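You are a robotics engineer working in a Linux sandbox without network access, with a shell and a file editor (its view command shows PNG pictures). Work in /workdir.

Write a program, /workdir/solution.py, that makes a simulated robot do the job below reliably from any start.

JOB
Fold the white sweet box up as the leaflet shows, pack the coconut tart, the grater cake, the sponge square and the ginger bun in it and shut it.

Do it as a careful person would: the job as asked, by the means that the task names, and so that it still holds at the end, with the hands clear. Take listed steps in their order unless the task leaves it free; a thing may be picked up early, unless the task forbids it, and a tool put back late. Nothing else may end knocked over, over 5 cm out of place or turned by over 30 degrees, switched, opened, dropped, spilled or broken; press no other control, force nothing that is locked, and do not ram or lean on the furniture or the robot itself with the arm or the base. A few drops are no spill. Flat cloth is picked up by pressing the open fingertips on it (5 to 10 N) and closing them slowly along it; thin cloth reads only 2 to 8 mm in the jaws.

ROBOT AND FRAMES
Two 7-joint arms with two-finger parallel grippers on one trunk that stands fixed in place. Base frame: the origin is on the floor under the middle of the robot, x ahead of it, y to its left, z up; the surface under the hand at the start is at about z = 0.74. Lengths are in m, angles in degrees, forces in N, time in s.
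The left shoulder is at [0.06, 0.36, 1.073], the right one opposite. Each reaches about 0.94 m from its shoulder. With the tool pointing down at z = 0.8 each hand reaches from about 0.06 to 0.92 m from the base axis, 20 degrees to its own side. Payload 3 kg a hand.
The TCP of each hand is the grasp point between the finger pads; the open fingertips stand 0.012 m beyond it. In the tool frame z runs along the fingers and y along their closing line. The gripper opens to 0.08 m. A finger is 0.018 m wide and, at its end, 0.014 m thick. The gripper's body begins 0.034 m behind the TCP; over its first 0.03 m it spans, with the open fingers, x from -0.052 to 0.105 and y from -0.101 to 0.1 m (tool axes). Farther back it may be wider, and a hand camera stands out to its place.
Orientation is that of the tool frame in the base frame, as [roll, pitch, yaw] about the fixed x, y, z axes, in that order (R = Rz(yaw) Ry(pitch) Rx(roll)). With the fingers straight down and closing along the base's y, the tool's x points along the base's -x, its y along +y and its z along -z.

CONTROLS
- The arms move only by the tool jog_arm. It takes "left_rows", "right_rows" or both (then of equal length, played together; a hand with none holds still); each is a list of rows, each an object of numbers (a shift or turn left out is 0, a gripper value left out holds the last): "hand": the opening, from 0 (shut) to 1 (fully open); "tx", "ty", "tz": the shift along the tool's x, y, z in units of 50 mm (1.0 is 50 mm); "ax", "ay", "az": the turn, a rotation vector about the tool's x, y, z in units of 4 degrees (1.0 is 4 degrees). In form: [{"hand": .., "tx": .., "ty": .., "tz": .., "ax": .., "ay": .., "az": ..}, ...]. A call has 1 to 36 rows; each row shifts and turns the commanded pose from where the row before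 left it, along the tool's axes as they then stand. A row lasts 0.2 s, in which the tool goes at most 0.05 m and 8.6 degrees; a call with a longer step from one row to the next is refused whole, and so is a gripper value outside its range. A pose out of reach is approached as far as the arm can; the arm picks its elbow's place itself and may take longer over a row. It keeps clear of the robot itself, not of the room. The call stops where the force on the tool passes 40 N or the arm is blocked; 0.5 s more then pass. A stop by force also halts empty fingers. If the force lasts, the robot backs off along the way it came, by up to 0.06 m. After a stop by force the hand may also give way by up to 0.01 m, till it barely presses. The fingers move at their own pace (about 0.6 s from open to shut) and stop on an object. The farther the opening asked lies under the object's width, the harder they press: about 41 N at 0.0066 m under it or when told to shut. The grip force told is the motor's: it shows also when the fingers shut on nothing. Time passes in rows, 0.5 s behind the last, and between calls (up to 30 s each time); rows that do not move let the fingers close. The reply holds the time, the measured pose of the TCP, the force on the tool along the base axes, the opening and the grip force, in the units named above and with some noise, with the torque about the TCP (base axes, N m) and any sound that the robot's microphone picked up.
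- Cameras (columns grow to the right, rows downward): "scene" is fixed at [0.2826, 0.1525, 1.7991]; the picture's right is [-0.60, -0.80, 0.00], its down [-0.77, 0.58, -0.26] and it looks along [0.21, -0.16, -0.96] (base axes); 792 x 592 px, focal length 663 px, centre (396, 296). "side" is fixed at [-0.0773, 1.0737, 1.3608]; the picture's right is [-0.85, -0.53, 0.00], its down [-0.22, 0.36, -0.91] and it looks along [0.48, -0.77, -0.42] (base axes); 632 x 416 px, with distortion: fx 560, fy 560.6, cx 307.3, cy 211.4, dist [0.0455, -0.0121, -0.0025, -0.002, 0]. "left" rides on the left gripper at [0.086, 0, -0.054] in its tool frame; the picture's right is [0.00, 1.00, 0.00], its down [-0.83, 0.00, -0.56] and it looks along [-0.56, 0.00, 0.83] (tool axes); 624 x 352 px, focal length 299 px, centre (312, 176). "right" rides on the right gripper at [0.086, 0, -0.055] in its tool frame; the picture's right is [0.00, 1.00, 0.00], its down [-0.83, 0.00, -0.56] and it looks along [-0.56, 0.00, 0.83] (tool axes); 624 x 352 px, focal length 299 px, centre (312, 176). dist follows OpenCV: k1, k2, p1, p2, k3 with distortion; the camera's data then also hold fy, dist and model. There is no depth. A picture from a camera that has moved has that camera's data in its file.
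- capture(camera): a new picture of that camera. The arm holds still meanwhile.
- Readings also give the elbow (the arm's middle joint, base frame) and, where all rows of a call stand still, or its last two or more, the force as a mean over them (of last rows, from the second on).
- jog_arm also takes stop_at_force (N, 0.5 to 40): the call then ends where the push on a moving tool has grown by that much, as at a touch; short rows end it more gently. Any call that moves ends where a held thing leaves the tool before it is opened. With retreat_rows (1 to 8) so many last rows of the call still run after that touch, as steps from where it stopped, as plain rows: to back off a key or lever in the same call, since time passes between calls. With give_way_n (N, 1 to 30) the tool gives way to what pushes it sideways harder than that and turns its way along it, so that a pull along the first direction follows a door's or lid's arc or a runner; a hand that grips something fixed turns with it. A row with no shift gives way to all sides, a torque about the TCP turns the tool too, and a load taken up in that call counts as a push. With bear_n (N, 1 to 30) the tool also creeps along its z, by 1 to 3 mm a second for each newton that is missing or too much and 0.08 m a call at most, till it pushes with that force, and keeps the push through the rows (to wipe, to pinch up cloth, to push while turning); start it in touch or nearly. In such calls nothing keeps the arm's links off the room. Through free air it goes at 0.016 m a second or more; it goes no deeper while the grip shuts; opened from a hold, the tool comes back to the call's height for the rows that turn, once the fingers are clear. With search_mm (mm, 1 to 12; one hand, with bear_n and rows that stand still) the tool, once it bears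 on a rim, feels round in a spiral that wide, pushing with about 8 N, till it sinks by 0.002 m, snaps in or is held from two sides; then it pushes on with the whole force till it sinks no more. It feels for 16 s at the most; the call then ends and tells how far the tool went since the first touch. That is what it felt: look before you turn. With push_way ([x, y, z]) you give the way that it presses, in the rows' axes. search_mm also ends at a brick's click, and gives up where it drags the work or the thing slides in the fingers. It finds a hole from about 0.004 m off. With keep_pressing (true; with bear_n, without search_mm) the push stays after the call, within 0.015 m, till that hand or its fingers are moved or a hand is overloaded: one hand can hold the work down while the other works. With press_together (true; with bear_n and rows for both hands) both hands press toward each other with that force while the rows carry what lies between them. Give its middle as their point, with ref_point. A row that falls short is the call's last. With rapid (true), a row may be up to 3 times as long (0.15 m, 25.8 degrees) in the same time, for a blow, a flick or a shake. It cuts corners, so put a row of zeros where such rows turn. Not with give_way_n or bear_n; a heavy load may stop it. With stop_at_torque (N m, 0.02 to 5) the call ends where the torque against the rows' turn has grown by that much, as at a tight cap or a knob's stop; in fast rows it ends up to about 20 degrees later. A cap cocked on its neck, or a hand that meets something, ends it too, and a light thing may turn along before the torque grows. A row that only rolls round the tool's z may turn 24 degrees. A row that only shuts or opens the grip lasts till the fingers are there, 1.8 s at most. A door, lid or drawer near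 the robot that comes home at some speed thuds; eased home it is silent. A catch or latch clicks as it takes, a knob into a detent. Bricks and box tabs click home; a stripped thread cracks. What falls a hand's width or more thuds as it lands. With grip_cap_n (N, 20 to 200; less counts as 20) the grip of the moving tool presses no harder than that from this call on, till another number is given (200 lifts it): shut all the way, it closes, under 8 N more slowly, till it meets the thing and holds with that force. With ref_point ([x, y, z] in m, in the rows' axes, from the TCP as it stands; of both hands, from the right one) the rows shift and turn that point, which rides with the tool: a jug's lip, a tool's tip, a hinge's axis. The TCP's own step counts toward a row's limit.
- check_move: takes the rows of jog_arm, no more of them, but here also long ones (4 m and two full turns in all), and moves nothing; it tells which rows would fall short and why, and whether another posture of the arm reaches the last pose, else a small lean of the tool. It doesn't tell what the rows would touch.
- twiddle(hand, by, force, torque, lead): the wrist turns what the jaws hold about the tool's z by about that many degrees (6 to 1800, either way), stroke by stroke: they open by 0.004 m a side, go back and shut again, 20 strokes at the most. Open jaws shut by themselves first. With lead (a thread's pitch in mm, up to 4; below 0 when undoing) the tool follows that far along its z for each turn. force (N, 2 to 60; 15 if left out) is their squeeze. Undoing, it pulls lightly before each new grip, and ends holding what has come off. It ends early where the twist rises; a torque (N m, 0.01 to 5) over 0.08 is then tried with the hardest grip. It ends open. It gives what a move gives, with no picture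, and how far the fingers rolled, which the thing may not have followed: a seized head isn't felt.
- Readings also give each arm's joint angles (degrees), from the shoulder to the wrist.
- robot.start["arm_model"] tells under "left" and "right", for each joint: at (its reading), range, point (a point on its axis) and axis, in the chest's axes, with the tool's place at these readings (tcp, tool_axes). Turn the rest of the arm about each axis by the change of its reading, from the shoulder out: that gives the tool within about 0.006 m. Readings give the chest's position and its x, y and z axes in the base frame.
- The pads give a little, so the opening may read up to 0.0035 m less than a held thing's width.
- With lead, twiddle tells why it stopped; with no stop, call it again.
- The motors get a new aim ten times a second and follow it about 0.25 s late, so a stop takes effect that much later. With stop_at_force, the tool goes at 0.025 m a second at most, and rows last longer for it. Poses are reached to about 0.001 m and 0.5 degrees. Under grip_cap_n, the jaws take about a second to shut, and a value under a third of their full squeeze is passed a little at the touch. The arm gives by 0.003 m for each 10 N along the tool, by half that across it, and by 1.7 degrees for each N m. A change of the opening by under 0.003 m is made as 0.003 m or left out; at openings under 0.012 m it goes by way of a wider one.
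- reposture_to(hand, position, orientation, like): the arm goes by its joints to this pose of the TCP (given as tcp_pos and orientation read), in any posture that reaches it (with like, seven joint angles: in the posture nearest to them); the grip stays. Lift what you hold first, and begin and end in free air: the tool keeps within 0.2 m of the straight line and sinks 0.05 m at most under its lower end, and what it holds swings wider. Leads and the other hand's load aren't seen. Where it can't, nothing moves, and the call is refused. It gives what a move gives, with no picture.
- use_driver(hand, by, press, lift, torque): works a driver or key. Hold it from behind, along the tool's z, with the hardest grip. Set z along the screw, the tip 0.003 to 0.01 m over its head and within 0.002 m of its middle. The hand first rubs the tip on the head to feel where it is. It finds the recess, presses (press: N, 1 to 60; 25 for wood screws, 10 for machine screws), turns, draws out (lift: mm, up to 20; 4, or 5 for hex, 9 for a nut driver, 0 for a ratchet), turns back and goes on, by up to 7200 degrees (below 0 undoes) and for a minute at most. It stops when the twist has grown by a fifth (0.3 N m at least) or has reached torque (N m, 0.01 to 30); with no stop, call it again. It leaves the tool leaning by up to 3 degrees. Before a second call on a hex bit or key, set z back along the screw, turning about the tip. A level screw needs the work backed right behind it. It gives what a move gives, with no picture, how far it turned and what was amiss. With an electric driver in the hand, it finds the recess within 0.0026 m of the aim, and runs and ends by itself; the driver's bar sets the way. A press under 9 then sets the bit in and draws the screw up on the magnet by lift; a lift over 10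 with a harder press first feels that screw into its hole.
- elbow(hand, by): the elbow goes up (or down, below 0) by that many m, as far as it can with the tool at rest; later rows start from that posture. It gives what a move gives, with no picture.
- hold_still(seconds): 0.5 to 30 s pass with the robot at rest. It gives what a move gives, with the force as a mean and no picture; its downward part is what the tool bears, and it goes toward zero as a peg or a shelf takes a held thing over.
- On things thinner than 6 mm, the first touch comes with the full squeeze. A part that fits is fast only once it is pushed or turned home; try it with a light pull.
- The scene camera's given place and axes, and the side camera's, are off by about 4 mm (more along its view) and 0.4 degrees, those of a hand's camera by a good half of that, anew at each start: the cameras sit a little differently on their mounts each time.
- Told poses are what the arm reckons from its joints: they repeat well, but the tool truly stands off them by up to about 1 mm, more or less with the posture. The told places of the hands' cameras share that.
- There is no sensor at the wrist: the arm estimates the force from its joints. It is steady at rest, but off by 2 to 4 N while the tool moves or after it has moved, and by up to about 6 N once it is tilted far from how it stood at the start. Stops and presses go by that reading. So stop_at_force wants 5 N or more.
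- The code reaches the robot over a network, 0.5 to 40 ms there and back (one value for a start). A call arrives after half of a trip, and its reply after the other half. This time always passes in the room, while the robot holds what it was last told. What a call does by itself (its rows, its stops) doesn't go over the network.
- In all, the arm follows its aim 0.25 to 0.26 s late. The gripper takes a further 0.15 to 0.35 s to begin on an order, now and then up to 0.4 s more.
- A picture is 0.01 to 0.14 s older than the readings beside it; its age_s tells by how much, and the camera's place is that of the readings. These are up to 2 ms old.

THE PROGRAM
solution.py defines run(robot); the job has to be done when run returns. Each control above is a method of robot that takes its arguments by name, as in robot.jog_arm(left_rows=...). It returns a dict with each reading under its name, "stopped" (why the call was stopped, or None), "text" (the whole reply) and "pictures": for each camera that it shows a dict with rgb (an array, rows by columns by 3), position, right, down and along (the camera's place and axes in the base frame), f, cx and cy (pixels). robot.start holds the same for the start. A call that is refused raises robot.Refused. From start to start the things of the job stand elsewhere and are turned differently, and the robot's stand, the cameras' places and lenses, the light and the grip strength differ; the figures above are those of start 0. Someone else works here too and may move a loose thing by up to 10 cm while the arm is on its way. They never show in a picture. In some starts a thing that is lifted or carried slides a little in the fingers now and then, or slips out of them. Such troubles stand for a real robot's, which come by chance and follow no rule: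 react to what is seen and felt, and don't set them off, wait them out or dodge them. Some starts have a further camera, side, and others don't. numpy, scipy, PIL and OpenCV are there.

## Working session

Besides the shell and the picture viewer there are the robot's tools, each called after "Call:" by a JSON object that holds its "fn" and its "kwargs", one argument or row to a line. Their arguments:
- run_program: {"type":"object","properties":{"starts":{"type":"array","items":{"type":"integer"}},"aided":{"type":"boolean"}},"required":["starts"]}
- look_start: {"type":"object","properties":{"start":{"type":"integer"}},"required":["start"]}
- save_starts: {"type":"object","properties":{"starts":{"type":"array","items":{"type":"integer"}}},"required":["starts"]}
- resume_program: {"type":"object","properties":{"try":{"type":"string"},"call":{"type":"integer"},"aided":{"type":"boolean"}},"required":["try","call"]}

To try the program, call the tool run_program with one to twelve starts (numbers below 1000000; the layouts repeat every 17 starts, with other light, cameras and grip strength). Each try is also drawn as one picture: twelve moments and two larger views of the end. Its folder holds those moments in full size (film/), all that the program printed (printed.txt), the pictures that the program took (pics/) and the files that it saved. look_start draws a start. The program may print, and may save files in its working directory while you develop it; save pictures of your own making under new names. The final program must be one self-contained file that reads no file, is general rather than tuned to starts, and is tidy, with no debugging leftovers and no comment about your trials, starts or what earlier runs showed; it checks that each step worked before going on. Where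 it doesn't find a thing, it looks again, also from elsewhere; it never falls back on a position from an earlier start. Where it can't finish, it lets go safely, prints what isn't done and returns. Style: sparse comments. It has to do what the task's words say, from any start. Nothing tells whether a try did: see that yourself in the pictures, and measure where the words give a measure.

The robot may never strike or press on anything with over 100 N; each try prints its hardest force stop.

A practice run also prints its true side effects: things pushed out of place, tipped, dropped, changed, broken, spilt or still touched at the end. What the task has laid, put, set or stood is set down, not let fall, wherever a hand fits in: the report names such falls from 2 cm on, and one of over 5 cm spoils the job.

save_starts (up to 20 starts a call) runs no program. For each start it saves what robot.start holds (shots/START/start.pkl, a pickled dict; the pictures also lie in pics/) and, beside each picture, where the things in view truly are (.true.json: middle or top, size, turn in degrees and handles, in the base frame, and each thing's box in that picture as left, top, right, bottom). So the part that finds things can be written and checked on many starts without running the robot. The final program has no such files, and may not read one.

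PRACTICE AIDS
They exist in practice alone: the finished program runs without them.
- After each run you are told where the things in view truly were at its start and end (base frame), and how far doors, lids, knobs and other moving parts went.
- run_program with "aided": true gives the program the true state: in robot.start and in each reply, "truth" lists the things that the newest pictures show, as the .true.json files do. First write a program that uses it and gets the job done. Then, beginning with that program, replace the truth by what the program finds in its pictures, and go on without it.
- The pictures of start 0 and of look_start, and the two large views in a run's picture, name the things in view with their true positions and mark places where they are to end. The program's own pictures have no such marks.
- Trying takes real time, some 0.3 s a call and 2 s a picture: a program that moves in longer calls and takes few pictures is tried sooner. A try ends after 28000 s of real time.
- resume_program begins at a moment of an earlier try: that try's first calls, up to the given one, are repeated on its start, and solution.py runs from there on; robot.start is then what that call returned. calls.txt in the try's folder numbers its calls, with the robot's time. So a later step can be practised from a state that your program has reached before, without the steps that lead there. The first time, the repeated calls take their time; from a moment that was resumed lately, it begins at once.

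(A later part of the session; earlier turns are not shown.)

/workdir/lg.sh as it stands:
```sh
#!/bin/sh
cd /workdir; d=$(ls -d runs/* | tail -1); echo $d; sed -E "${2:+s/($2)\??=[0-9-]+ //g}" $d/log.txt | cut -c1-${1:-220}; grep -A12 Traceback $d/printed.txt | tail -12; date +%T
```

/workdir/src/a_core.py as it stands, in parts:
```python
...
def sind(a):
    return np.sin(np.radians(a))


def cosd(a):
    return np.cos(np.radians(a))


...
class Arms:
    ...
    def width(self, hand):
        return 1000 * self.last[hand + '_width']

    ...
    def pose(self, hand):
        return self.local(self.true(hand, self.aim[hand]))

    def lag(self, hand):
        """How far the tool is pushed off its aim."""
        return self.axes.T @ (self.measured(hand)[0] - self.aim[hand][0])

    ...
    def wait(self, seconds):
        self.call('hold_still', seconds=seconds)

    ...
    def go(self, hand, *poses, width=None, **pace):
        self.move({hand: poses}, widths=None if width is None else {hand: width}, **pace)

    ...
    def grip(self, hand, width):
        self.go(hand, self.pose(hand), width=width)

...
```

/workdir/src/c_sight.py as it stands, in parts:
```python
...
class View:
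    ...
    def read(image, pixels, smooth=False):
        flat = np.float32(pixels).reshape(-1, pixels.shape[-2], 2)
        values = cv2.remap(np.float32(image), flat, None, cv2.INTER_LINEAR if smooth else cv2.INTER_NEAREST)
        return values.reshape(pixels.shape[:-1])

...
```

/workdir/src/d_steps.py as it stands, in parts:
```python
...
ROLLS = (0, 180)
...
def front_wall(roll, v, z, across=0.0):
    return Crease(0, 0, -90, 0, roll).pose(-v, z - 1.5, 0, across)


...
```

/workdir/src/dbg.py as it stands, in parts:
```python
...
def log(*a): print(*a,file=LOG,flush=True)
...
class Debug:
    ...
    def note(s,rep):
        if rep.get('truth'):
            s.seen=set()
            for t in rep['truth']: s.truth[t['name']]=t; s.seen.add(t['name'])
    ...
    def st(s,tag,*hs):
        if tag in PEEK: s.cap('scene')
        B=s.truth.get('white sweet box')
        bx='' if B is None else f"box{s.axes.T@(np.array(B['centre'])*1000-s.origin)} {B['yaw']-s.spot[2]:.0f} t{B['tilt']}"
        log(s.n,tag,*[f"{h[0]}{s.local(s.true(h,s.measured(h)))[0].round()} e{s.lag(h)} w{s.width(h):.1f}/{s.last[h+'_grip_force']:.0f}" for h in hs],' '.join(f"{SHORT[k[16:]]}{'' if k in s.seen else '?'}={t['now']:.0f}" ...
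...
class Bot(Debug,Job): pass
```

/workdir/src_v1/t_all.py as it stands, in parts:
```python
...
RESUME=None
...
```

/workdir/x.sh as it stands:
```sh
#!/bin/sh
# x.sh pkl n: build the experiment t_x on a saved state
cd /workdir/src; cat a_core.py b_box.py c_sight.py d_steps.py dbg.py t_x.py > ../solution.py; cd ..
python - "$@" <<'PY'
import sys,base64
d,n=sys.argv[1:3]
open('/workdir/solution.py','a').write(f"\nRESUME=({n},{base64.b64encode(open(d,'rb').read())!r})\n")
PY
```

```bash
cd /workdir; F="sed -E s/(RB|LB|BW|LID|FL|RW|LW|LS|RS|LF|RF)\??=[0-9-]+.//g"; for d in runs/124_* runs/109_*; do echo $d; grep -E " (hooked|pinched|slot|top) r|heard" $d/log.txt | $F | sed -E 's/box.*//; s/r\[[^]]*\] //; s/FW=(90|89|88) //; s/jog_arm TEXT//;s/STOP None//;s/hold_still TEXT//' | cut -c5-60 | head -7 | tr '\n' '|'; echo; done | cut -c1-420;  sed -n '/386 halt/,/== fold_lid_parts/p' runs/124_start28/log.txt | $F | cut -c1-150 | grep -v plan
```

```text
runs/124_start17
hooked e[-1.1  0.9  2.8] w36.2/0 WT=97 IW=47 |pinched e[-0.5 -0.5  2.8] w9.2/32 WT=72 IW=108 | ['heard: click, click'] |slot e[0.3 0.3 4.7] w10.8/2 WT=81 IW=98 |top e[-0.1  1.4  7.5] w13.5/0 WT=81 IW=98 |
runs/124_start18
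hooked e[-1.   1.2  2.1] w36.2/1 WT=97 IW=47 | ['heard: click, click'] |pinched e[0.6 0.  1.9] w9.2/30 WT=82 IW=98 |slot e[0.6 0.4 3.7] w10.4/1 WT=83 IW=96 |top e[0.5 1.4 6.8] w13.6/0 WT=83 IW=96 |
runs/124_start19
hooked e[-0.4  0.5  1. ] w35.8/1 WT=97 IW=50 |pinched e[-0.   0.5  1.5] w9.0/35 WT=72 IW=108 | ['heard: click, click'] |slot e[0. 1. 5.] w10.6/2 WT=81 IW=98 |top e[0.1 1.7 7.1] w14.4/0 WT=86 IW=93 |
runs/124_start20
hooked e[-0.7  1.   1.5] w35.8/0 WT=97 IW=46 |pinched e[ 0.4 -0.1  2.7] w9.0/38 WT=70 IW=110 |slot e[1.1 0.1 5.6] w10.4/3 WT=69 IW=109 |slot e[1.3 0.5 6.5] w10.4/6 WT=70 IW=109 |slot e[1.5 0.4 4.7] w10.6/1 WT=70 IW=108 |slot e[0.9 1.  7. ] w9.0/38 WT=75 IW=106 | ['heard: click, click'] |
runs/124_start22
hooked e[-0.3  1.3  1.1] w35.8/0 WT=97 IW=48 | ['heard: click, click'] |pinched e[0.6 0.3 0.1] w9.0/38 WT=82 IW=98 |slot e[0.8 0.8 3.6] w10.6/2 WT=82 IW=97 |top e[1.  1.2 6.2] w14.4/0 WT=86 IW=94 |
runs/124_start25
hooked e[-0.1  0.9  1.4] w35.8/1 WT=97 IW=48 |pinched e[0.9 0.2 1.4] w8.9/42 WT=68 IW=112 |slot e[1.  0.8 4.8] w11.5/6 WT=70 IW=107 |slot e[0.4 0.5 5.8] w11.3/11 WT=70 IW=107 |slot e[0.8 0.3 4. ] w9.1/29 WT=71 IW=110 |slot e[0.7 1.  7.1] w8.9/42 WT=71 IW=109 |slot e[0.4 0.2 7.9] w11.8/12 WT=70 IW=106 |
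runs/124_start26
hooked e[-0.7  0.6  1.4] w35.8/1 WT=97 IW=48 |pinched e[-0.  -0.1 -0.7] w9.0/44 WT=80 IW=100 | ['heard: click, click'] |slot e[0.4 0.4 4.1] w10.6/2 WT=81 IW=98 |top e[0.2 1.2 6.3] w14.4/0 WT=85 IW=94 |
runs/124_start27
hooked e[-0.2  1.   1.3] w36.3/1 WT=97 IW=46 |pinched e[-0.1 -0.6  0.1] w9.1/28 WT=71 IW=110 |slot e[1.  0.4 4.6] w10.7/2 WT=70 IW=109 |slot e[1.2 0.6 5.5] w10.7/4 WT=70 IW=108 |slot e[1.3 0.8 3.8] w11.0/0 WT=70 IW=108 |slot e[1.4 0.3 6.5] w9.1/28 WT=72 IW=108 | ['heard: click, click'] |
runs/124_start28
hooked e[-0.2  1.3  1.9] w35.7/0 WT=97 IW=48 |pinched e[0.1 0.3 2.1] w8.9/43 WT=71 IW=109 |slot e[0.8 1.2 5.5] w10.6/4 WT=70 IW=109 |slot e[0.5 0.9 6.5] w10.6/6 WT=70 IW=108 |slot e[0.2 0.8 4.5] w10.8/2 WT=70 IW=108 |slot e[0.6 0.8 7.4] w8.9/43 WT=71 IW=109 |slot e[1.  1.3 8.6] w10.6/4 WT=69 IW=109 |
runs/109_start1
hooked e[0.3 1.2 1.6] w35.7/0 WT=97 IW=46 |pinched e[0.9 0.1 1.8] w9.0/33 WT=72 IW=109 |slot e[0.4 1.  5.2] w12.6/17 WT=70 IW=105 |slot e[0.3 0.5 6. ] w11.1/11 WT=70 IW=107 |slot e[0.5 0.6 3.6] w9.0/29 WT=78 IW=103 | ['heard: click, click'] |top e[0.3 1.2 6.2] w14.1/0 WT=84 IW=95 |
runs/109_start12
hooked e[0.1 0.9 1.9] w35.9/1 WT=98 IW=46 |pinched e[ 1.1 -0.7  1.3] w18.1/27 WT=80 IW=84 |pinched e[0.5 0.4 1.1] w9.1/27 WT=78 IW=102 | ['heard: click, click'] |slot e[0.8 0.5 4.1] w10.6/1 WT=81 IW=98 |top e[0.8 1.  6.6] w13.7/0 WT=83 IW=96 |
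runs/109_start13
hooked e[-0.4  2.1  1.9] w36.0/1 IW=45 WT=97 |pinched e[0.3 0.3 1.9] w8.9/38 IW=110 WT=70 | ['heard: click, click'] STOP stopped in row 1 (right ha|slot e[0.8 0.7 3.7] w10.4/2 IW=98 WT=81 |top e[1.  1.2 6.3] w14.3/0 IW=96 WT=83 |
runs/109_start14
hooked e[-0.4  1.2  1.6] w36.5/0 WT=98 IW=45 |pinched e[ 0.4 -0.4  0.8] w18.7/23 WT=81 IW=83 |pinched e[ 0.6 -0.3  0.6] w14.5/15 WT=71 IW=101 |pinched e[0.3 0.3 0.3] w9.0/23 WT=71 IW=109 |slot e[1.2 0.2 5.1] w14.5/10 WT=72 IW=101 | ['heard: click, click'] |top e[0.6 1.3 6.8] w14.1/0 WT=84 IW=95 |
runs/109_start15
hooked e[-0.7  1.7  1.6] w36.3/0 WT=97 IW=46 |pinched e[0.2 0.2 1.4] w9.0/31 WT=71 IW=109 |slot e[0.2 1.3 4.3] w12.3/10 WT=70 IW=106 |slot e[0.4 0.6 5.5] w12.3/11 WT=70 IW=106 |slot e[0.5 1.  3.2] w12.0/4 WT=70 IW=106 |slot e[0.9 0.2 6.3] w9.0/31 WT=72 IW=109 | ['heard: click, click'] |
runs/109_start16
hooked e[-0.3  0.9  2. ] w35.9/1 WT=97 IW=47 |pinched e[-0.3 -0.1  1.6] w9.0/42 WT=79 IW=102 | ['heard: click, click'] |slot e[-0.1  0.2  4.4] w10.5/2 WT=81 IW=98 |top e[0.  1.  7.2] w13.4/0 WT=81 IW=98 |
runs/109_start4
hooked e[-0.1  0.7  1.4] w36.0/0 WT=97 IW=46 |pinched e[ 0.  -0.3  0.8] w9.0/30 WT=71 IW=109 | ['heard: click, click'] |slot e[ 0.2 -0.1  3.4] w10.7/2 WT=81 IW=98 |top e[0.8 0.6 6.4] w13.6/0 WT=81 IW=98 |
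runs/109_start6
hooked e[0.2 0.3 1.1] w35.6/0 WT=97 IW=47 |pinched e[-0.1  0.1  1. ] w8.9/38 WT=71 IW=109 |slot e[0.5 1.7 5.1] w10.6/3 WT=70 IW=109 |slot e[0.5 1.7 6.2] w10.6/6 WT=70 IW=108 |slot e[0.5 1.5 4.2] w10.9/1 WT=70 IW=108 |slot e[0.7 1.7 6.5] w8.9/38 WT=72 IW=108 | ['heard: click, click'] |
runs/109_start7
hooked e[-0.2  1.3  2. ] w35.9/0 WT=97 IW=47 |pinched e[-0.  -0.4  1.4] w9.1/39 WT=78 IW=103 | ['heard: click, click'] |slot e[0.3 0.4 4.7] w10.7/2 WT=81 IW=98 |top e[0.6 0.8 6.9] w14.6/0 WT=84 IW=95 |
386 halt l[ -1. 135.  80.] e[ 0.3 -0.  -0.9] w70.5/0 r[ -0. -55.  28.] e[-0.5  0.1  0.3] w76.4/0 FW=90 WT=70 IW=107 box[-1.3 11.7  1. ] -0 t0
400 look slr d12 sh0.93 [559. 213.   4.] err[-0.1  0.3  0. ] FW=89(90)~0.8 WT=74(70)~8.7 IW=13(107)~10.2 90) 90) 90) 0.7s
400 == fold_front t=525
400 make_room front 0.7s
403 look ls d1 sh0.93 [559. 212.   4.] err[ 0.  -0.5  0.1] WT=78(70) 0.5s
406 hold l[  1. 129.  17.] e[ 0.6 -0.8  6.7] w70.5/0 FW?=90 WT?=70 IW=107 box[0.  0.5 1. ] -0 t0
409 look rl d1 sh0.72 [559. 214.   4.] err[0.3 0.7 0. ] WT=78(70) IW=13(106) 90) 90) 0.3s
412 roll r[ -0. -89.  61.] e[-0.   0.4  0.6] w52.4/0 FW=90 WT=70 IW=106 box[-0.4 -0.6  1. ] 0 t0
413 roll r[  0. -89.  51.] e[0.5 0.3 0.8] w52.4/0 FW=90 WT=70 IW=106 box[-0.4 -0.6  1. ] 0 t0
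414 roll r[ -0. -96.  43.] e[-0.2  0.1  0.3] w52.4/0 FW=90 WT=70 IW=106 box[-0.4 -0.6  1. ] 0 t0
416 hooked r[  0. -74.  29.] e[ 0.3 -0.4  0.2] w36.5/0 FW=90 WT=70 IW=106 box[-0.4 -0.6  1. ] 0 t0
421 pinched r[  1. -83.  28.] e[0.9 0.1 0.3] w8.9/43 FW=90 WT=69 IW=111 box[-0.4 -0.6  2. ] 0 t0
423 palm r[  1. -83.  20.] e[0.8 0.5 5.4] w15.0/5 FW=89 WT=72 IW=101 box[-0.5 -2.6  1. ] 0 t0
425 slot r[  1. -84.  20.] e[ 1.1 -0.2  5.2] w12.2/12 FW=90 WT=70 IW=106 box[-0.5 -2.6  1. ] 0 t0
428 palm r[  1. -83.  20.] e[0.9 0.6 6.4] w14.1/0 FW=90 WT=70 IW=106 box[-0.5 -1.6  1. ] 0 t0
430 slot r[  1. -84.  20.] e[ 1.2 -0.2  6.3] w11.4/13 FW=90 WT=70 IW=107 box[-0.5 -1.6  2. ] 0 t0
433 palm r[  1. -84.  20.] e[ 1.1 -0.   4.4] w14.3/0 FW=90 WT=70 IW=107 box[-1.4 -1.6  1. ] 0 t0
435 slot r[  1. -84.  20.] e[ 1.2 -0.2  4.4] w11.0/0 FW=90 WT=70 IW=109 box[-1.4 -1.6  1. ] 0 t0
438 palm r[  1. -83.  20.] e[1.4 0.3 7.4] w14.1/0 FW=90 WT=70 IW=108 box[-0.5 -1.6  1. ] 0 t0
439 jog_arm TEXT [] STOP stopped in row 1 (right hand): the force on the tool passed its limit at 40 N (the readings are from after the stop); the com
439 TROUBLE stopped in row 1 (right hand): the force on the tool passed its limit at 40 N (the readings are from after the stop); the commanded pose i
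439 halt l[  0. 135.  81.] e[ 0.6 -0.3 -0.4] w70.5/0 r[  2. -83.  20.] e[0. 0. 0.] w8.9/43 FW=90 WT=76 IW=105 box[-0.4 -0.6  2. ] 0 t0
454 look slr d1 sh0.99 [559. 213.   4.] err[-0.7  0.  -0.1] FW=88(90)~0.7 WT=77(76)~8.5 IW=8(103)~10.0 87) 90) 90) 1.0s
454 == fold_front t=600
454 make_room front 1.0s
457 look ls d1 sh0.98 [559. 212.   4.] err[-0.9 -0.6 -0. ] WT=83(76) 87) 0.4s
460 hold l[  0. 130.  17.] e[ 0.3 -0.   6.9] w70.5/0 FW?=90 WT?=76 IW=103 box[1.  0.5 1. ] 0 t0
463 look rl d1 sh0.93 [559. 213.   4.] err[-1.2  0.2 -0.2] WT=83(76) IW=9(103) 87) 90) 90) 0.3s
466 roll r[  0. -89.  60.] e[ 0.1  0.3 -0.6] w51.9/0 FW=90 WT=76 IW=102 box[ 1.2 -0.3  2. ] 0 t0
467 roll r[ -0. -89.  50.] e[-0.4  0.3  0.2] w51.9/0 FW=90 WT=76 IW=102 box[ 1.2 -0.3  2. ] 0 t0
468 roll r[ -0. -97.  43.] e[-0.4 -0.3  0.6] w51.9/0 FW=90 WT=77 IW=102 box[ 1.2 -0.3  2. ] 0 t0
470 hooked r[  0. -73.  29.] e[0.  0.7 0.1] w35.9/0 FW=90 WT=77 IW=102 box[ 1.2 -0.3  2. ] 0 t0
475 pinched r[  0. -83.  28.] e[0.5 0.4 0.5] w9.1/44 FW=90 WT=78 IW=103 box[ 1.2 -0.3  2. ] 0 t0
477 jog_arm TEXT ['heard: click, click'] STOP None
477 palm r[  1. -83.  19.] e[0.6 0.9 4.4] w14.1/0 FW=90 WT=81 IW=98 box[ 1.2 -0.3  1. ] 0 t0
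479 slot r[  1. -83.  19.] e[0.7 0.6 4.4] w10.3/1 FW=90 WT=81 IW=98 box[ 1.2 -0.3  1. ] 0 t0
482 top r[  0. -82.  19.] e[0.3 1.7 7.1] w14.3/0 FW=90 WT=81 IW=98 box[ 1.2 -0.3  1. ] 0 t0
485 == fold_lid_parts t=642
```

```bash
cd /workdir; cat > src/t_x.py <<'EOF'
import base64
def run(robot):
    b=Bot(robot); b.note(robot.start)
    n,blob=RESUME; st,aim,*_=pickle.loads(base64.b64decode(blob)); b.n=n
    for k,v in st.items(): setattr(b,k,v)
    hand='right'; p,R=b.pose(hand)
    roll=min(ROLLS,key=lambda r:np.abs(front_wall(r,0,0)[1]-R).sum())
    v=p[1]
    def s(tag):
        T=b.truth; a,c=T['white sweet box wall top']['now'],T['white sweet box inner wall']['now']; f=T['white sweet box front wall']['now']
        log(tag,f"e{b.lag(hand)} w{b.width(hand):.1f}/{b.last[hand+'_grip_force']:.0f} FW{f:.1f} WT{a:.1f} IW{c:.1f} off{6*sind(a)+49*sind(180-a-c)+49*cosd(f)*0:.1f}")
    s('start')
    for goal in (9,8.3,7.5,6.5,5):
        b.go(hand,front_wall(roll,v,10),step=3)
        b.grip(hand,14); s('open')
        b.grip(hand,goal); b.wait(1); s(goal)
        for z in (5,3,1):
            b.go(hand,front_wall(roll,v,z),step=3); s(f'  z{z}')
        if b.clicks>st['clicks']: break
EOF
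ls runs/124_start25/state* runs/124_start28/state* | xargs -n1 basename | xargs; grep -E "hooked|pinched" runs/124_start20/log.txt runs/124_start27/log.txt | cut -c1-50; ./x.sh runs/124_start25/state273.pkl 363
```

```text
state0.pkl state103.pkl state163.pkl state169.pkl state187.pkl state204.pkl state219.pkl state236.pkl state243.pkl state258.pkl state273.pkl state38.pkl state409.pkl state415.pkl state489.pkl state495.pkl state525.pkl state531.pkl state0.pkl state140.pkl state146.pkl state164.pkl state181.pkl state196.pkl state213.pkl state233.pkl state249.pkl state264.pkl state38.pkl state400.pkl state406.pkl state454.pkl state460.pkl state485.pkl state492.pkl state514.pkl state533.pkl state571.pkl state607.pkl state642.pkl state681.pkl state720.pkl state755.pkl state784.pkl state94.pkl
runs/124_start20/log.txt:323 hooked r[ -1. -73.  3
runs/124_start20/log.txt:328 pinched r[  0. -84.  
runs/124_start27/log.txt:322 hooked r[ -0. -73.  3
runs/124_start27/log.txt:327 pinched r[ -0. -84.  
```

Call:
{"fn": "resume_program", "kwargs": {
  "try": "124_start25",
  "call": 363,
  "aided": true
}}

```text
start 25: the program ran to its end; ended at 483 s after 8 calls; force stops 0; side effects: sweet box front is still touched; sweet box inner is still touched; sweet box roll is still touched; picture: runs/125_start25/film.png
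truly, at the start (base frame, m): white sweet box middle [0.594, 0.172, 0.741], turned 26.0 degrees; coconut tart middle [0.608, -0.134, 0.762], turned -78.0 degrees; white sweet box inside top [0.594, 0.174, 0.743], turned 26.0 degrees; grater cake middle [0.688, -0.117, 0.762], turned -74.0 degrees; sponge square middle [0.768, -0.1, 0.762], turned -83.0 degrees; ginger bun middle [0.848, -0.082, 0.762], turned -78.0 degrees; white sweet box back wall middle [0.545, 0.272, 0.741], turned to -0.0 degrees (shut 90.0, open 0.0); white sweet box left back ear middle [0.45, 0.225, 0.741], turned to 0.0 degrees (shut 90.0, open 0.0); white sweet box left side middle [0.499, 0.125, 0.741], turned to 0.0 degrees (shut 90.0, open 0.0); white sweet box lid middle [0.498, 0.367, 0.741], turned to 0.0 degrees (shut 90.0, open 0.0); white sweet box left lid wing middle [0.411, 0.328, 0.741], turned to 0.0 degrees (shut 90.0, open 0.0); white sweet box right back ear middle [0.641, 0.318, 0.741], turned to 0.0 degrees (shut 90.0, open 0.0); cooling board middle [0.728, -0.108, 0.746], turned -78.0 degrees; white sweet box right side middle [0.69, 0.219, 0.741], turned to -0.0 degrees (shut 90.0, open 0.0); white sweet box right lid wing middle [0.583, 0.412, 0.741], turned to 0.0 degrees (shut 90.0, open 0.0); white sweet box front wall middle [0.643, 0.072, 0.741], turned to -0.0 degrees (shut 90.0, open 0.0)
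truly, at the end (base frame, m): white sweet box middle [0.562, 0.205, 0.742], turned 3.0 degrees; coconut tart middle [0.608, -0.134, 0.762], turned -78.0 degrees; white sweet box inside top [0.562, 0.206, 0.743], turned 3.0 degrees; grater cake middle [0.688, -0.117, 0.762], turned -74.0 degrees; sponge square middle [0.768, -0.1, 0.762], turned -83.0 degrees; ginger bun middle [0.848, -0.082, 0.762], turned -78.0 degrees; white sweet box front wall middle [0.566, 0.118, 0.766], turned to 89.5 degrees (shut 90.0, open 0.0); white sweet box inner wall middle [0.566, 0.124, 0.767], turned to 95.3 degrees (shut 90.0, open 0.0); white sweet box wall top middle [0.566, 0.121, 0.791], turned to 85.2 degrees (shut 90.0, open 0.0); white sweet box left front ear middle [0.514, 0.119, 0.766], turned to 89.6 degrees (shut 90.0, open 0.0); white sweet box right front ear middle [0.618, 0.124, 0.766], turned to 89.6 degrees (shut 90.0, open 0.0); white sweet box back wall middle [0.557, 0.316, 0.742], turned to -0.1 degrees (shut 90.0, open 0.0); white sweet box left back ear middle [0.504, 0.287, 0.766], turned to 87.2 degrees (shut 90.0, open 0.0); white sweet box right back ear middle [0.612, 0.292, 0.766], turned to 87.0 degrees (shut 90.0, open 0.0); white sweet box lid middle [0.553, 0.422, 0.742], turned to 0.0 degrees (shut 90.0, open 0.0); white sweet box left side middle [0.481, 0.201, 0.766], turned to 89.8 degrees (shut 90.0, open 0.0)
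truly, parts that move: white sweet box back wall turns from 90 (shut) to 0 (open) degrees: -0 at the start, -0.7 to 4.1 on the way, -0.1 at the end; white sweet box left back ear turns from 90 (shut) to 0 (open) degrees: 0 at the start, -33.8 to 154.8 on the way, 87.2 at the end; white sweet box left side turns from 90 (shut) to 0 (open) degrees: 0 at the start, 0 to 149.8 on the way, 89.8 at the end; white sweet box lid turns from 90 (shut) to 0 (open) degrees: 0 at the start, 0 to 0.5 on the way, 0 at the end; white sweet box left lid wing turns from 90 (shut) to 0 (open) degrees: 0 at the start, 0 to 1.4 on the way, 1.1 at the end; white sweet box right back ear turns from 90 (shut) to 0 (open) degrees: 0 at the start, -28.4 to 154.4 on the way, 87 at the end; white sweet box right side turns from 90 (shut) to 0 (open) degrees: -0 at the start, -0.1 to 148.4 on the way, 89.8 at the end; white sweet box right lid wing turns from 90 (shut) to 0 (open) degrees: 0 at the start, 0 to 0.9 on the way, 0.8 at the end
```

```bash
cd /workdir; ./lg.sh 150
```

```text
runs/125_start25
start e[0. 0. 0.] w8.9/42 FW90.1 WT68.4 IW111.7 off5.5
open e[1.6 0.1 7.5] w14.4/2 FW89.2 WT72.5 IW99.7 off12.4
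9 e[1.6 0.1 7.4] w9.4/10 FW90.0 WT70.7 IW109.4 off5.6
368 jog_arm TEXT ['heard: click, click'] STOP stopped in row 2 (right hand): the held thing left the tool; the commanded pose is now the measured one
  z5 e[-0.6  0.4  1.4] w9.6/4 FW89.5 WT85.2 IW95.3 off5.6
  z3 e[0.5 0.9 3.4] w9.6/4 FW89.5 WT85.2 IW95.3 off5.6
  z1 e[0.5 0.9 5.4] w9.6/4 FW89.5 WT85.2 IW95.3 off5.6
16:16:25
```

```bash
cd /workdir; python - <<'EOF'
s=open('src/t_x.py').read()
s=s.replace("""        b.go(hand,front_wall(roll,v,10),step=3)
        b.grip(hand,14); s('open')
""","""        b.grip(hand,14); s('open')
        b.go(hand,front_wall(roll,v,12),step=3); s('z12')
""").replace("for z in (5,3,1)","for z in (8,5,3,1)")
open('src/t_x.py','w').write(s)
EOF
./x.sh runs/124_start28/state264.pkl 354
```

```text
(no output)
```

Call:
{"fn": "resume_program", "kwargs": {
  "try": "124_start28",
  "call": 354,
  "aided": true
}}

```text
start 28: the program ran to its end; ended at 478 s after 17 calls; force stops 0; side effects: sweet box front is still touched; sweet box inner is still touched; sweet box roll is still touched; picture: runs/126_start28/film.png
truly, at the start (base frame, m): white sweet box middle [0.574, 0.115, 0.741], turned 11.0 degrees; coconut tart middle [0.527, -0.385, 0.762], turned -12.0 degrees; white sweet box inside top [0.573, 0.116, 0.743], turned 11.0 degrees; grater cake middle [0.544, -0.305, 0.762], turned -8.0 degrees; sponge square middle [0.562, -0.225, 0.762], turned -17.0 degrees; ginger bun middle [0.579, -0.145, 0.762], turned -12.0 degrees; white sweet box left side middle [0.469, 0.094, 0.741], turned to 0.0 degrees (shut 90.0, open 0.0); white sweet box left front ear middle [0.491, -0.016, 0.741], turned to -0.0 degrees (shut 90.0, open 0.0); cooling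 board middle [0.553, -0.265, 0.746], turned -12.0 degrees; white sweet box front wall middle [0.595, 0.005, 0.741], turned to -0.0 degrees (shut 90.0, open 0.0); white sweet box left back ear middle [0.448, 0.203, 0.741], turned to 0.0 degrees (shut 90.0, open 0.0); white sweet box wall top middle [0.6, -0.022, 0.741], turned to -0.0 degrees (shut 90.0, open 0.0); white sweet box inner wall middle [0.606, -0.049, 0.741], turned to 0.0 degrees (shut 90.0, open 0.0); white sweet box back wall middle [0.552, 0.224, 0.741], turned to -0.0 degrees (shut 90.0, open 0.0); white sweet box right side middle [0.678, 0.135, 0.741], turned to 0.0 degrees (shut 90.0, open 0.0); white sweet box right front ear middle [0.699, 0.025, 0.741], turned to -0.0 degrees (shut 90.0, open 0.0)
truly, at the end (base frame, m): white sweet box middle [0.562, 0.202, 0.741], turned 4.0 degrees; coconut tart middle [0.527, -0.385, 0.762], turned -12.0 degrees; white sweet box inside top [0.562, 0.204, 0.743], turned 4.0 degrees; grater cake middle [0.544, -0.305, 0.762], turned -8.0 degrees; sponge square middle [0.562, -0.225, 0.762], turned -17.0 degrees; ginger bun middle [0.579, -0.145, 0.762], turned -12.0 degrees; white sweet box front wall middle [0.568, 0.115, 0.766], turned to 89.6 degrees (shut 90.0, open 0.0); white sweet box inner wall middle [0.567, 0.122, 0.767], turned to 99.5 degrees (shut 90.0, open 0.0); white sweet box wall top middle [0.568, 0.119, 0.791], turned to 80.9 degrees (shut 90.0, open 0.0); white sweet box left front ear middle [0.515, 0.115, 0.766], turned to 89.6 degrees (shut 90.0, open 0.0); white sweet box right front ear middle [0.62, 0.122, 0.766], turned to 89.6 degrees (shut 90.0, open 0.0); white sweet box back wall middle [0.555, 0.313, 0.742], turned to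 -0.0 degrees (shut 90.0, open 0.0); white sweet box left back ear middle [0.502, 0.283, 0.766], turned to 87.4 degrees (shut 90.0, open 0.0); white sweet box right back ear middle [0.61, 0.29, 0.766], turned to 87.4 degrees (shut 90.0, open 0.0); white sweet box lid middle [0.548, 0.419, 0.741], turned to 0.0 degrees (shut 90.0, open 0.0); white sweet box left side middle [0.481, 0.196, 0.766], turned to 89.9 degrees (shut 90.0, open 0.0)
truly, parts that move: white sweet box left side turns from 90 (shut) to 0 (open) degrees: 0 at the start, -0.1 to 149.9 on the way, 89.9 at the end; white sweet box left front ear turns from 90 (shut) to 0 (open) degrees: -0 at the start, -33.4 to 108.2 on the way, 89.6 at the end; white sweet box front wall turns from 90 (shut) to 0 (open) degrees: -0 at the start, -0.2 to 90 on the way, 89.6 at the end; white sweet box left back ear turns from 90 (shut) to 0 (open) degrees: 0 at the start, -33.9 to 155 on the way, 87.4 at the end; white sweet box wall top turns from 90 (shut) to 0 (open) degrees: -0 at the start, -0.1 to 97.5 on the way, 80.9 at the end; white sweet box inner wall turns from 90 (shut) to 0 (open) degrees: 0 at the start, -0.2 to 109.7 on the way, 99.5 at the end; white sweet box back wall turns from 90 (shut) to 0 (open) degrees: -0 at the start, -0.9 to 4.1 on the way, -0 at the end; white sweet box right side turns from 90 (shut) to 0 (open) degrees: 0 at the start, 0 to 148.7 on the way, 89.9 at the end
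```

```bash
cd /workdir; ./lg.sh 150; s=$(grep "== raise_front" runs/124_start27/log.txt | cut -d' ' -f1); ./x.sh runs/124_start27/state$s.pkl 327
```

```text
runs/126_start28
start e[0. 0. 0.] w8.9/43 FW90.0 WT71.0 IW109.2 off5.5
open e[-0.3 -0.2 -0.1] w13.9/0 FW89.8 WT69.8 IW108.6 off7.0
z12 e[ 0.7 -0.5 -1.8] w13.9/0 FW89.8 WT69.8 IW108.6 off7.0
357 jog_arm TEXT [] STOP stopped in row 1 (right hand): the held thing left the tool; the commanded pose is now the measured one
9 e[-0.2 -0.3 -0.2] w10.1/6 FW89.9 WT69.4 IW109.1 off6.9
  z8 e[0.2 0.  3.2] w10.1/6 FW89.9 WT69.4 IW109.2 off6.8
  z5 e[1.  0.2 4.5] w10.3/6 FW89.9 WT69.4 IW109.2 off6.8
  z3 e[1.1 0.4 5.6] w10.3/6 FW89.9 WT69.4 IW109.2 off6.8
  z1 e[1.3 0.5 7.6] w10.3/5 FW89.9 WT69.4 IW109.2 off6.8
open e[1.4 0.7 7.6] w14.3/0 FW89.8 WT69.5 IW109.1 off6.8
z12 e[-0.4 -0.4 -0.7] w14.3/0 FW89.8 WT69.7 IW108.9 off6.8
8.3 e[-0.2  0.2  0.2] w9.3/4 FW89.9 WT71.8 IW108.3 off5.6
  z8 e[-0.2  0.6  3. ] w9.5/5 FW89.6 WT80.2 IW100.2 off5.6
369 jog_arm TEXT ['heard: click, click'] STOP None
  z5 e[0.2 0.9 3.6] w9.5/5 FW89.6 WT80.7 IW99.7 off5.6
  z3 e[0.3 0.9 4.3] w9.3/5 FW89.6 WT80.9 IW99.5 off5.6
  z1 e[0.4 1.  6.3] w9.3/5 FW89.6 WT80.9 IW99.5 off5.6
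16:23:03
```

Call:
{"fn": "resume_program", "kwargs": {
  "try": "124_start27",
  "call": 327,
  "aided": true
}}

```text
start 27: the program ran to its end; ended at 453 s after 16 calls; force stops 0; side effects: sweet box front is still touched; sweet box inner is still touched; sweet box roll is still touched; picture: runs/127_start27/film.png
truly, at the start (base frame, m): white sweet box middle [0.635, 0.219, 0.741], turned 5.0 degrees; coconut tart middle [0.633, -0.254, 0.762], turned -23.0 degrees; white sweet box inside top [0.635, 0.22, 0.743], turned 5.0 degrees; grater cake middle [0.665, -0.178, 0.762], turned -19.0 degrees; sponge square middle [0.698, -0.103, 0.762], turned -28.0 degrees; ginger bun middle [0.73, -0.027, 0.762], turned -23.0 degrees; white sweet box left side middle [0.529, 0.209, 0.741], turned to 0.0 degrees (shut 90.0, open 0.0); white sweet box left front ear middle [0.539, 0.097, 0.741], turned to -0.0 degrees (shut 90.0, open 0.0); white sweet box left back ear middle [0.52, 0.32, 0.741], turned to 0.0 degrees (shut 90.0, open 0.0); cooling board middle [0.681, -0.14, 0.746], turned -23.0 degrees; white sweet box front wall middle [0.645, 0.108, 0.741], turned to -0.0 degrees (shut 90.0, open 0.0); white sweet box back wall middle [0.625, 0.329, 0.741], turned to -0.0 degrees (shut 90.0, open 0.0); white sweet box wall top middle [0.647, 0.08, 0.741], turned to -0.0 degrees (shut 90.0, open 0.0); white sweet box inner wall middle [0.649, 0.053, 0.741], turned to 0.0 degrees (shut 90.0, open 0.0); white sweet box right side middle [0.741, 0.228, 0.741], turned to 0.0 degrees (shut 90.0, open 0.0); white sweet box left lid wing middle [0.52, 0.43, 0.741], turned to 0.0 degrees (shut 90.0, open 0.0)
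truly, at the end (base frame, m): white sweet box middle [0.564, 0.201, 0.741], turned 4.0 degrees; coconut tart middle [0.633, -0.254, 0.762], turned -23.0 degrees; white sweet box inside top [0.564, 0.202, 0.743], turned 4.0 degrees; grater cake middle [0.665, -0.178, 0.762], turned -19.0 degrees; sponge square middle [0.698, -0.103, 0.762], turned -28.0 degrees; ginger bun middle [0.73, -0.027, 0.762], turned -23.0 degrees; white sweet box front wall middle [0.57, 0.114, 0.766], turned to 89.6 degrees (shut 90.0, open 0.0); white sweet box inner wall middle [0.57, 0.121, 0.767], turned to 99.7 degrees (shut 90.0, open 0.0); white sweet box wall top middle [0.57, 0.118, 0.791], turned to 80.5 degrees (shut 90.0, open 0.0); white sweet box left front ear middle [0.518, 0.114, 0.766], turned to 89.6 degrees (shut 90.0, open 0.0); white sweet box right front ear middle [0.622, 0.121, 0.766], turned to 89.6 degrees (shut 90.0, open 0.0); white sweet box back wall middle [0.556, 0.312, 0.741], turned to -0.0 degrees (shut 90.0, open 0.0); white sweet box left back ear middle [0.504, 0.281, 0.766], turned to 87.7 degrees (shut 90.0, open 0.0); white sweet box right back ear middle [0.612, 0.289, 0.766], turned to 87.6 degrees (shut 90.0, open 0.0); white sweet box lid middle [0.549, 0.417, 0.741], turned to -0.0 degrees (shut 90.0, open 0.0); white sweet box left side middle [0.483, 0.195, 0.766], turned to 89.8 degrees (shut 90.0, open 0.0)
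truly, parts that move: white sweet box left side turns from 90 (shut) to 0 (open) degrees: 0 at the start, -0.1 to 149.9 on the way, 89.8 at the end; white sweet box left front ear turns from 90 (shut) to 0 (open) degrees: -0 at the start, -33.5 to 108.7 on the way, 89.6 at the end; white sweet box left back ear turns from 90 (shut) to 0 (open) degrees: 0 at the start, -34 to 155.2 on the way, 87.7 at the end; white sweet box front wall turns from 90 (shut) to 0 (open) degrees: -0 at the start, -0.6 to 90.1 on the way, 89.6 at the end; white sweet box back wall turns from 90 (shut) to 0 (open) degrees: -0 at the start, -1.3 to 3.8 on the way, -0 at the end; white sweet box wall top turns from 90 (shut) to 0 (open) degrees: -0 at the start, -0.1 to 98.2 on the way, 80.5 at the end; white sweet box inner wall turns from 90 (shut) to 0 (open) degrees: 0 at the start, 0 to 109.5 on the way, 99.7 at the end; white sweet box right side turns from 90 (shut) to 0 (open) degrees: 0 at the start, 0 to 148.8 on the way, 89.8 at the end
```

```bash
cd /workdir; ./lg.sh 150
```

```text
runs/127_start27
start e[0. 0. 0.] w9.1/28 FW90.0 WT70.6 IW109.5 off5.6
open e[-0.4  0.2 -1.1] w14.1/0 FW89.8 WT69.8 IW108.7 off6.9
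z12 e[ 0.1  0.2 -0.6] w14.1/0 FW89.8 WT69.8 IW108.7 off6.9
9 e[ 0.1  0.2 -0.6] w10.2/6 FW89.9 WT69.5 IW109.0 off6.9
  z8 e[0.5 0.6 3. ] w10.2/6 FW89.9 WT69.5 IW109.1 off6.8
  z5 e[0.9 0.3 3.3] w10.2/6 FW89.9 WT69.4 IW109.1 off6.9
  z3 e[1.  0.4 4.7] w10.2/6 FW89.9 WT69.4 IW109.1 off6.9
  z1 e[1.1 0.5 6.7] w10.2/6 FW90.0 WT69.4 IW109.2 off6.8
open e[1.1 0.4 6.8] w14.2/0 FW89.8 WT69.5 IW109.0 off6.9
z12 e[-0.6  0.5 -0.9] w14.2/0 FW89.8 WT69.7 IW108.8 off6.9
8.3 e[-0.6  0.4 -0.9] w10.2/5 FW89.9 WT69.4 IW109.2 off6.8
  z8 e[0.6 0.3 0.4] w9.4/3 FW89.7 WT76.9 IW103.4 off5.6
341 jog_arm TEXT ['heard: click, click'] STOP None
  z5 e[0.2 0.6 1.6] w9.6/3 FW89.6 WT80.5 IW99.8 off5.7
  z3 e[0.3 0.7 3.5] w9.6/3 FW89.6 WT80.5 IW99.8 off5.7
  z1 e[0.5 0.9 5.5] w9.6/4 FW89.6 WT80.5 IW99.7 off5.7
16:27:45
```

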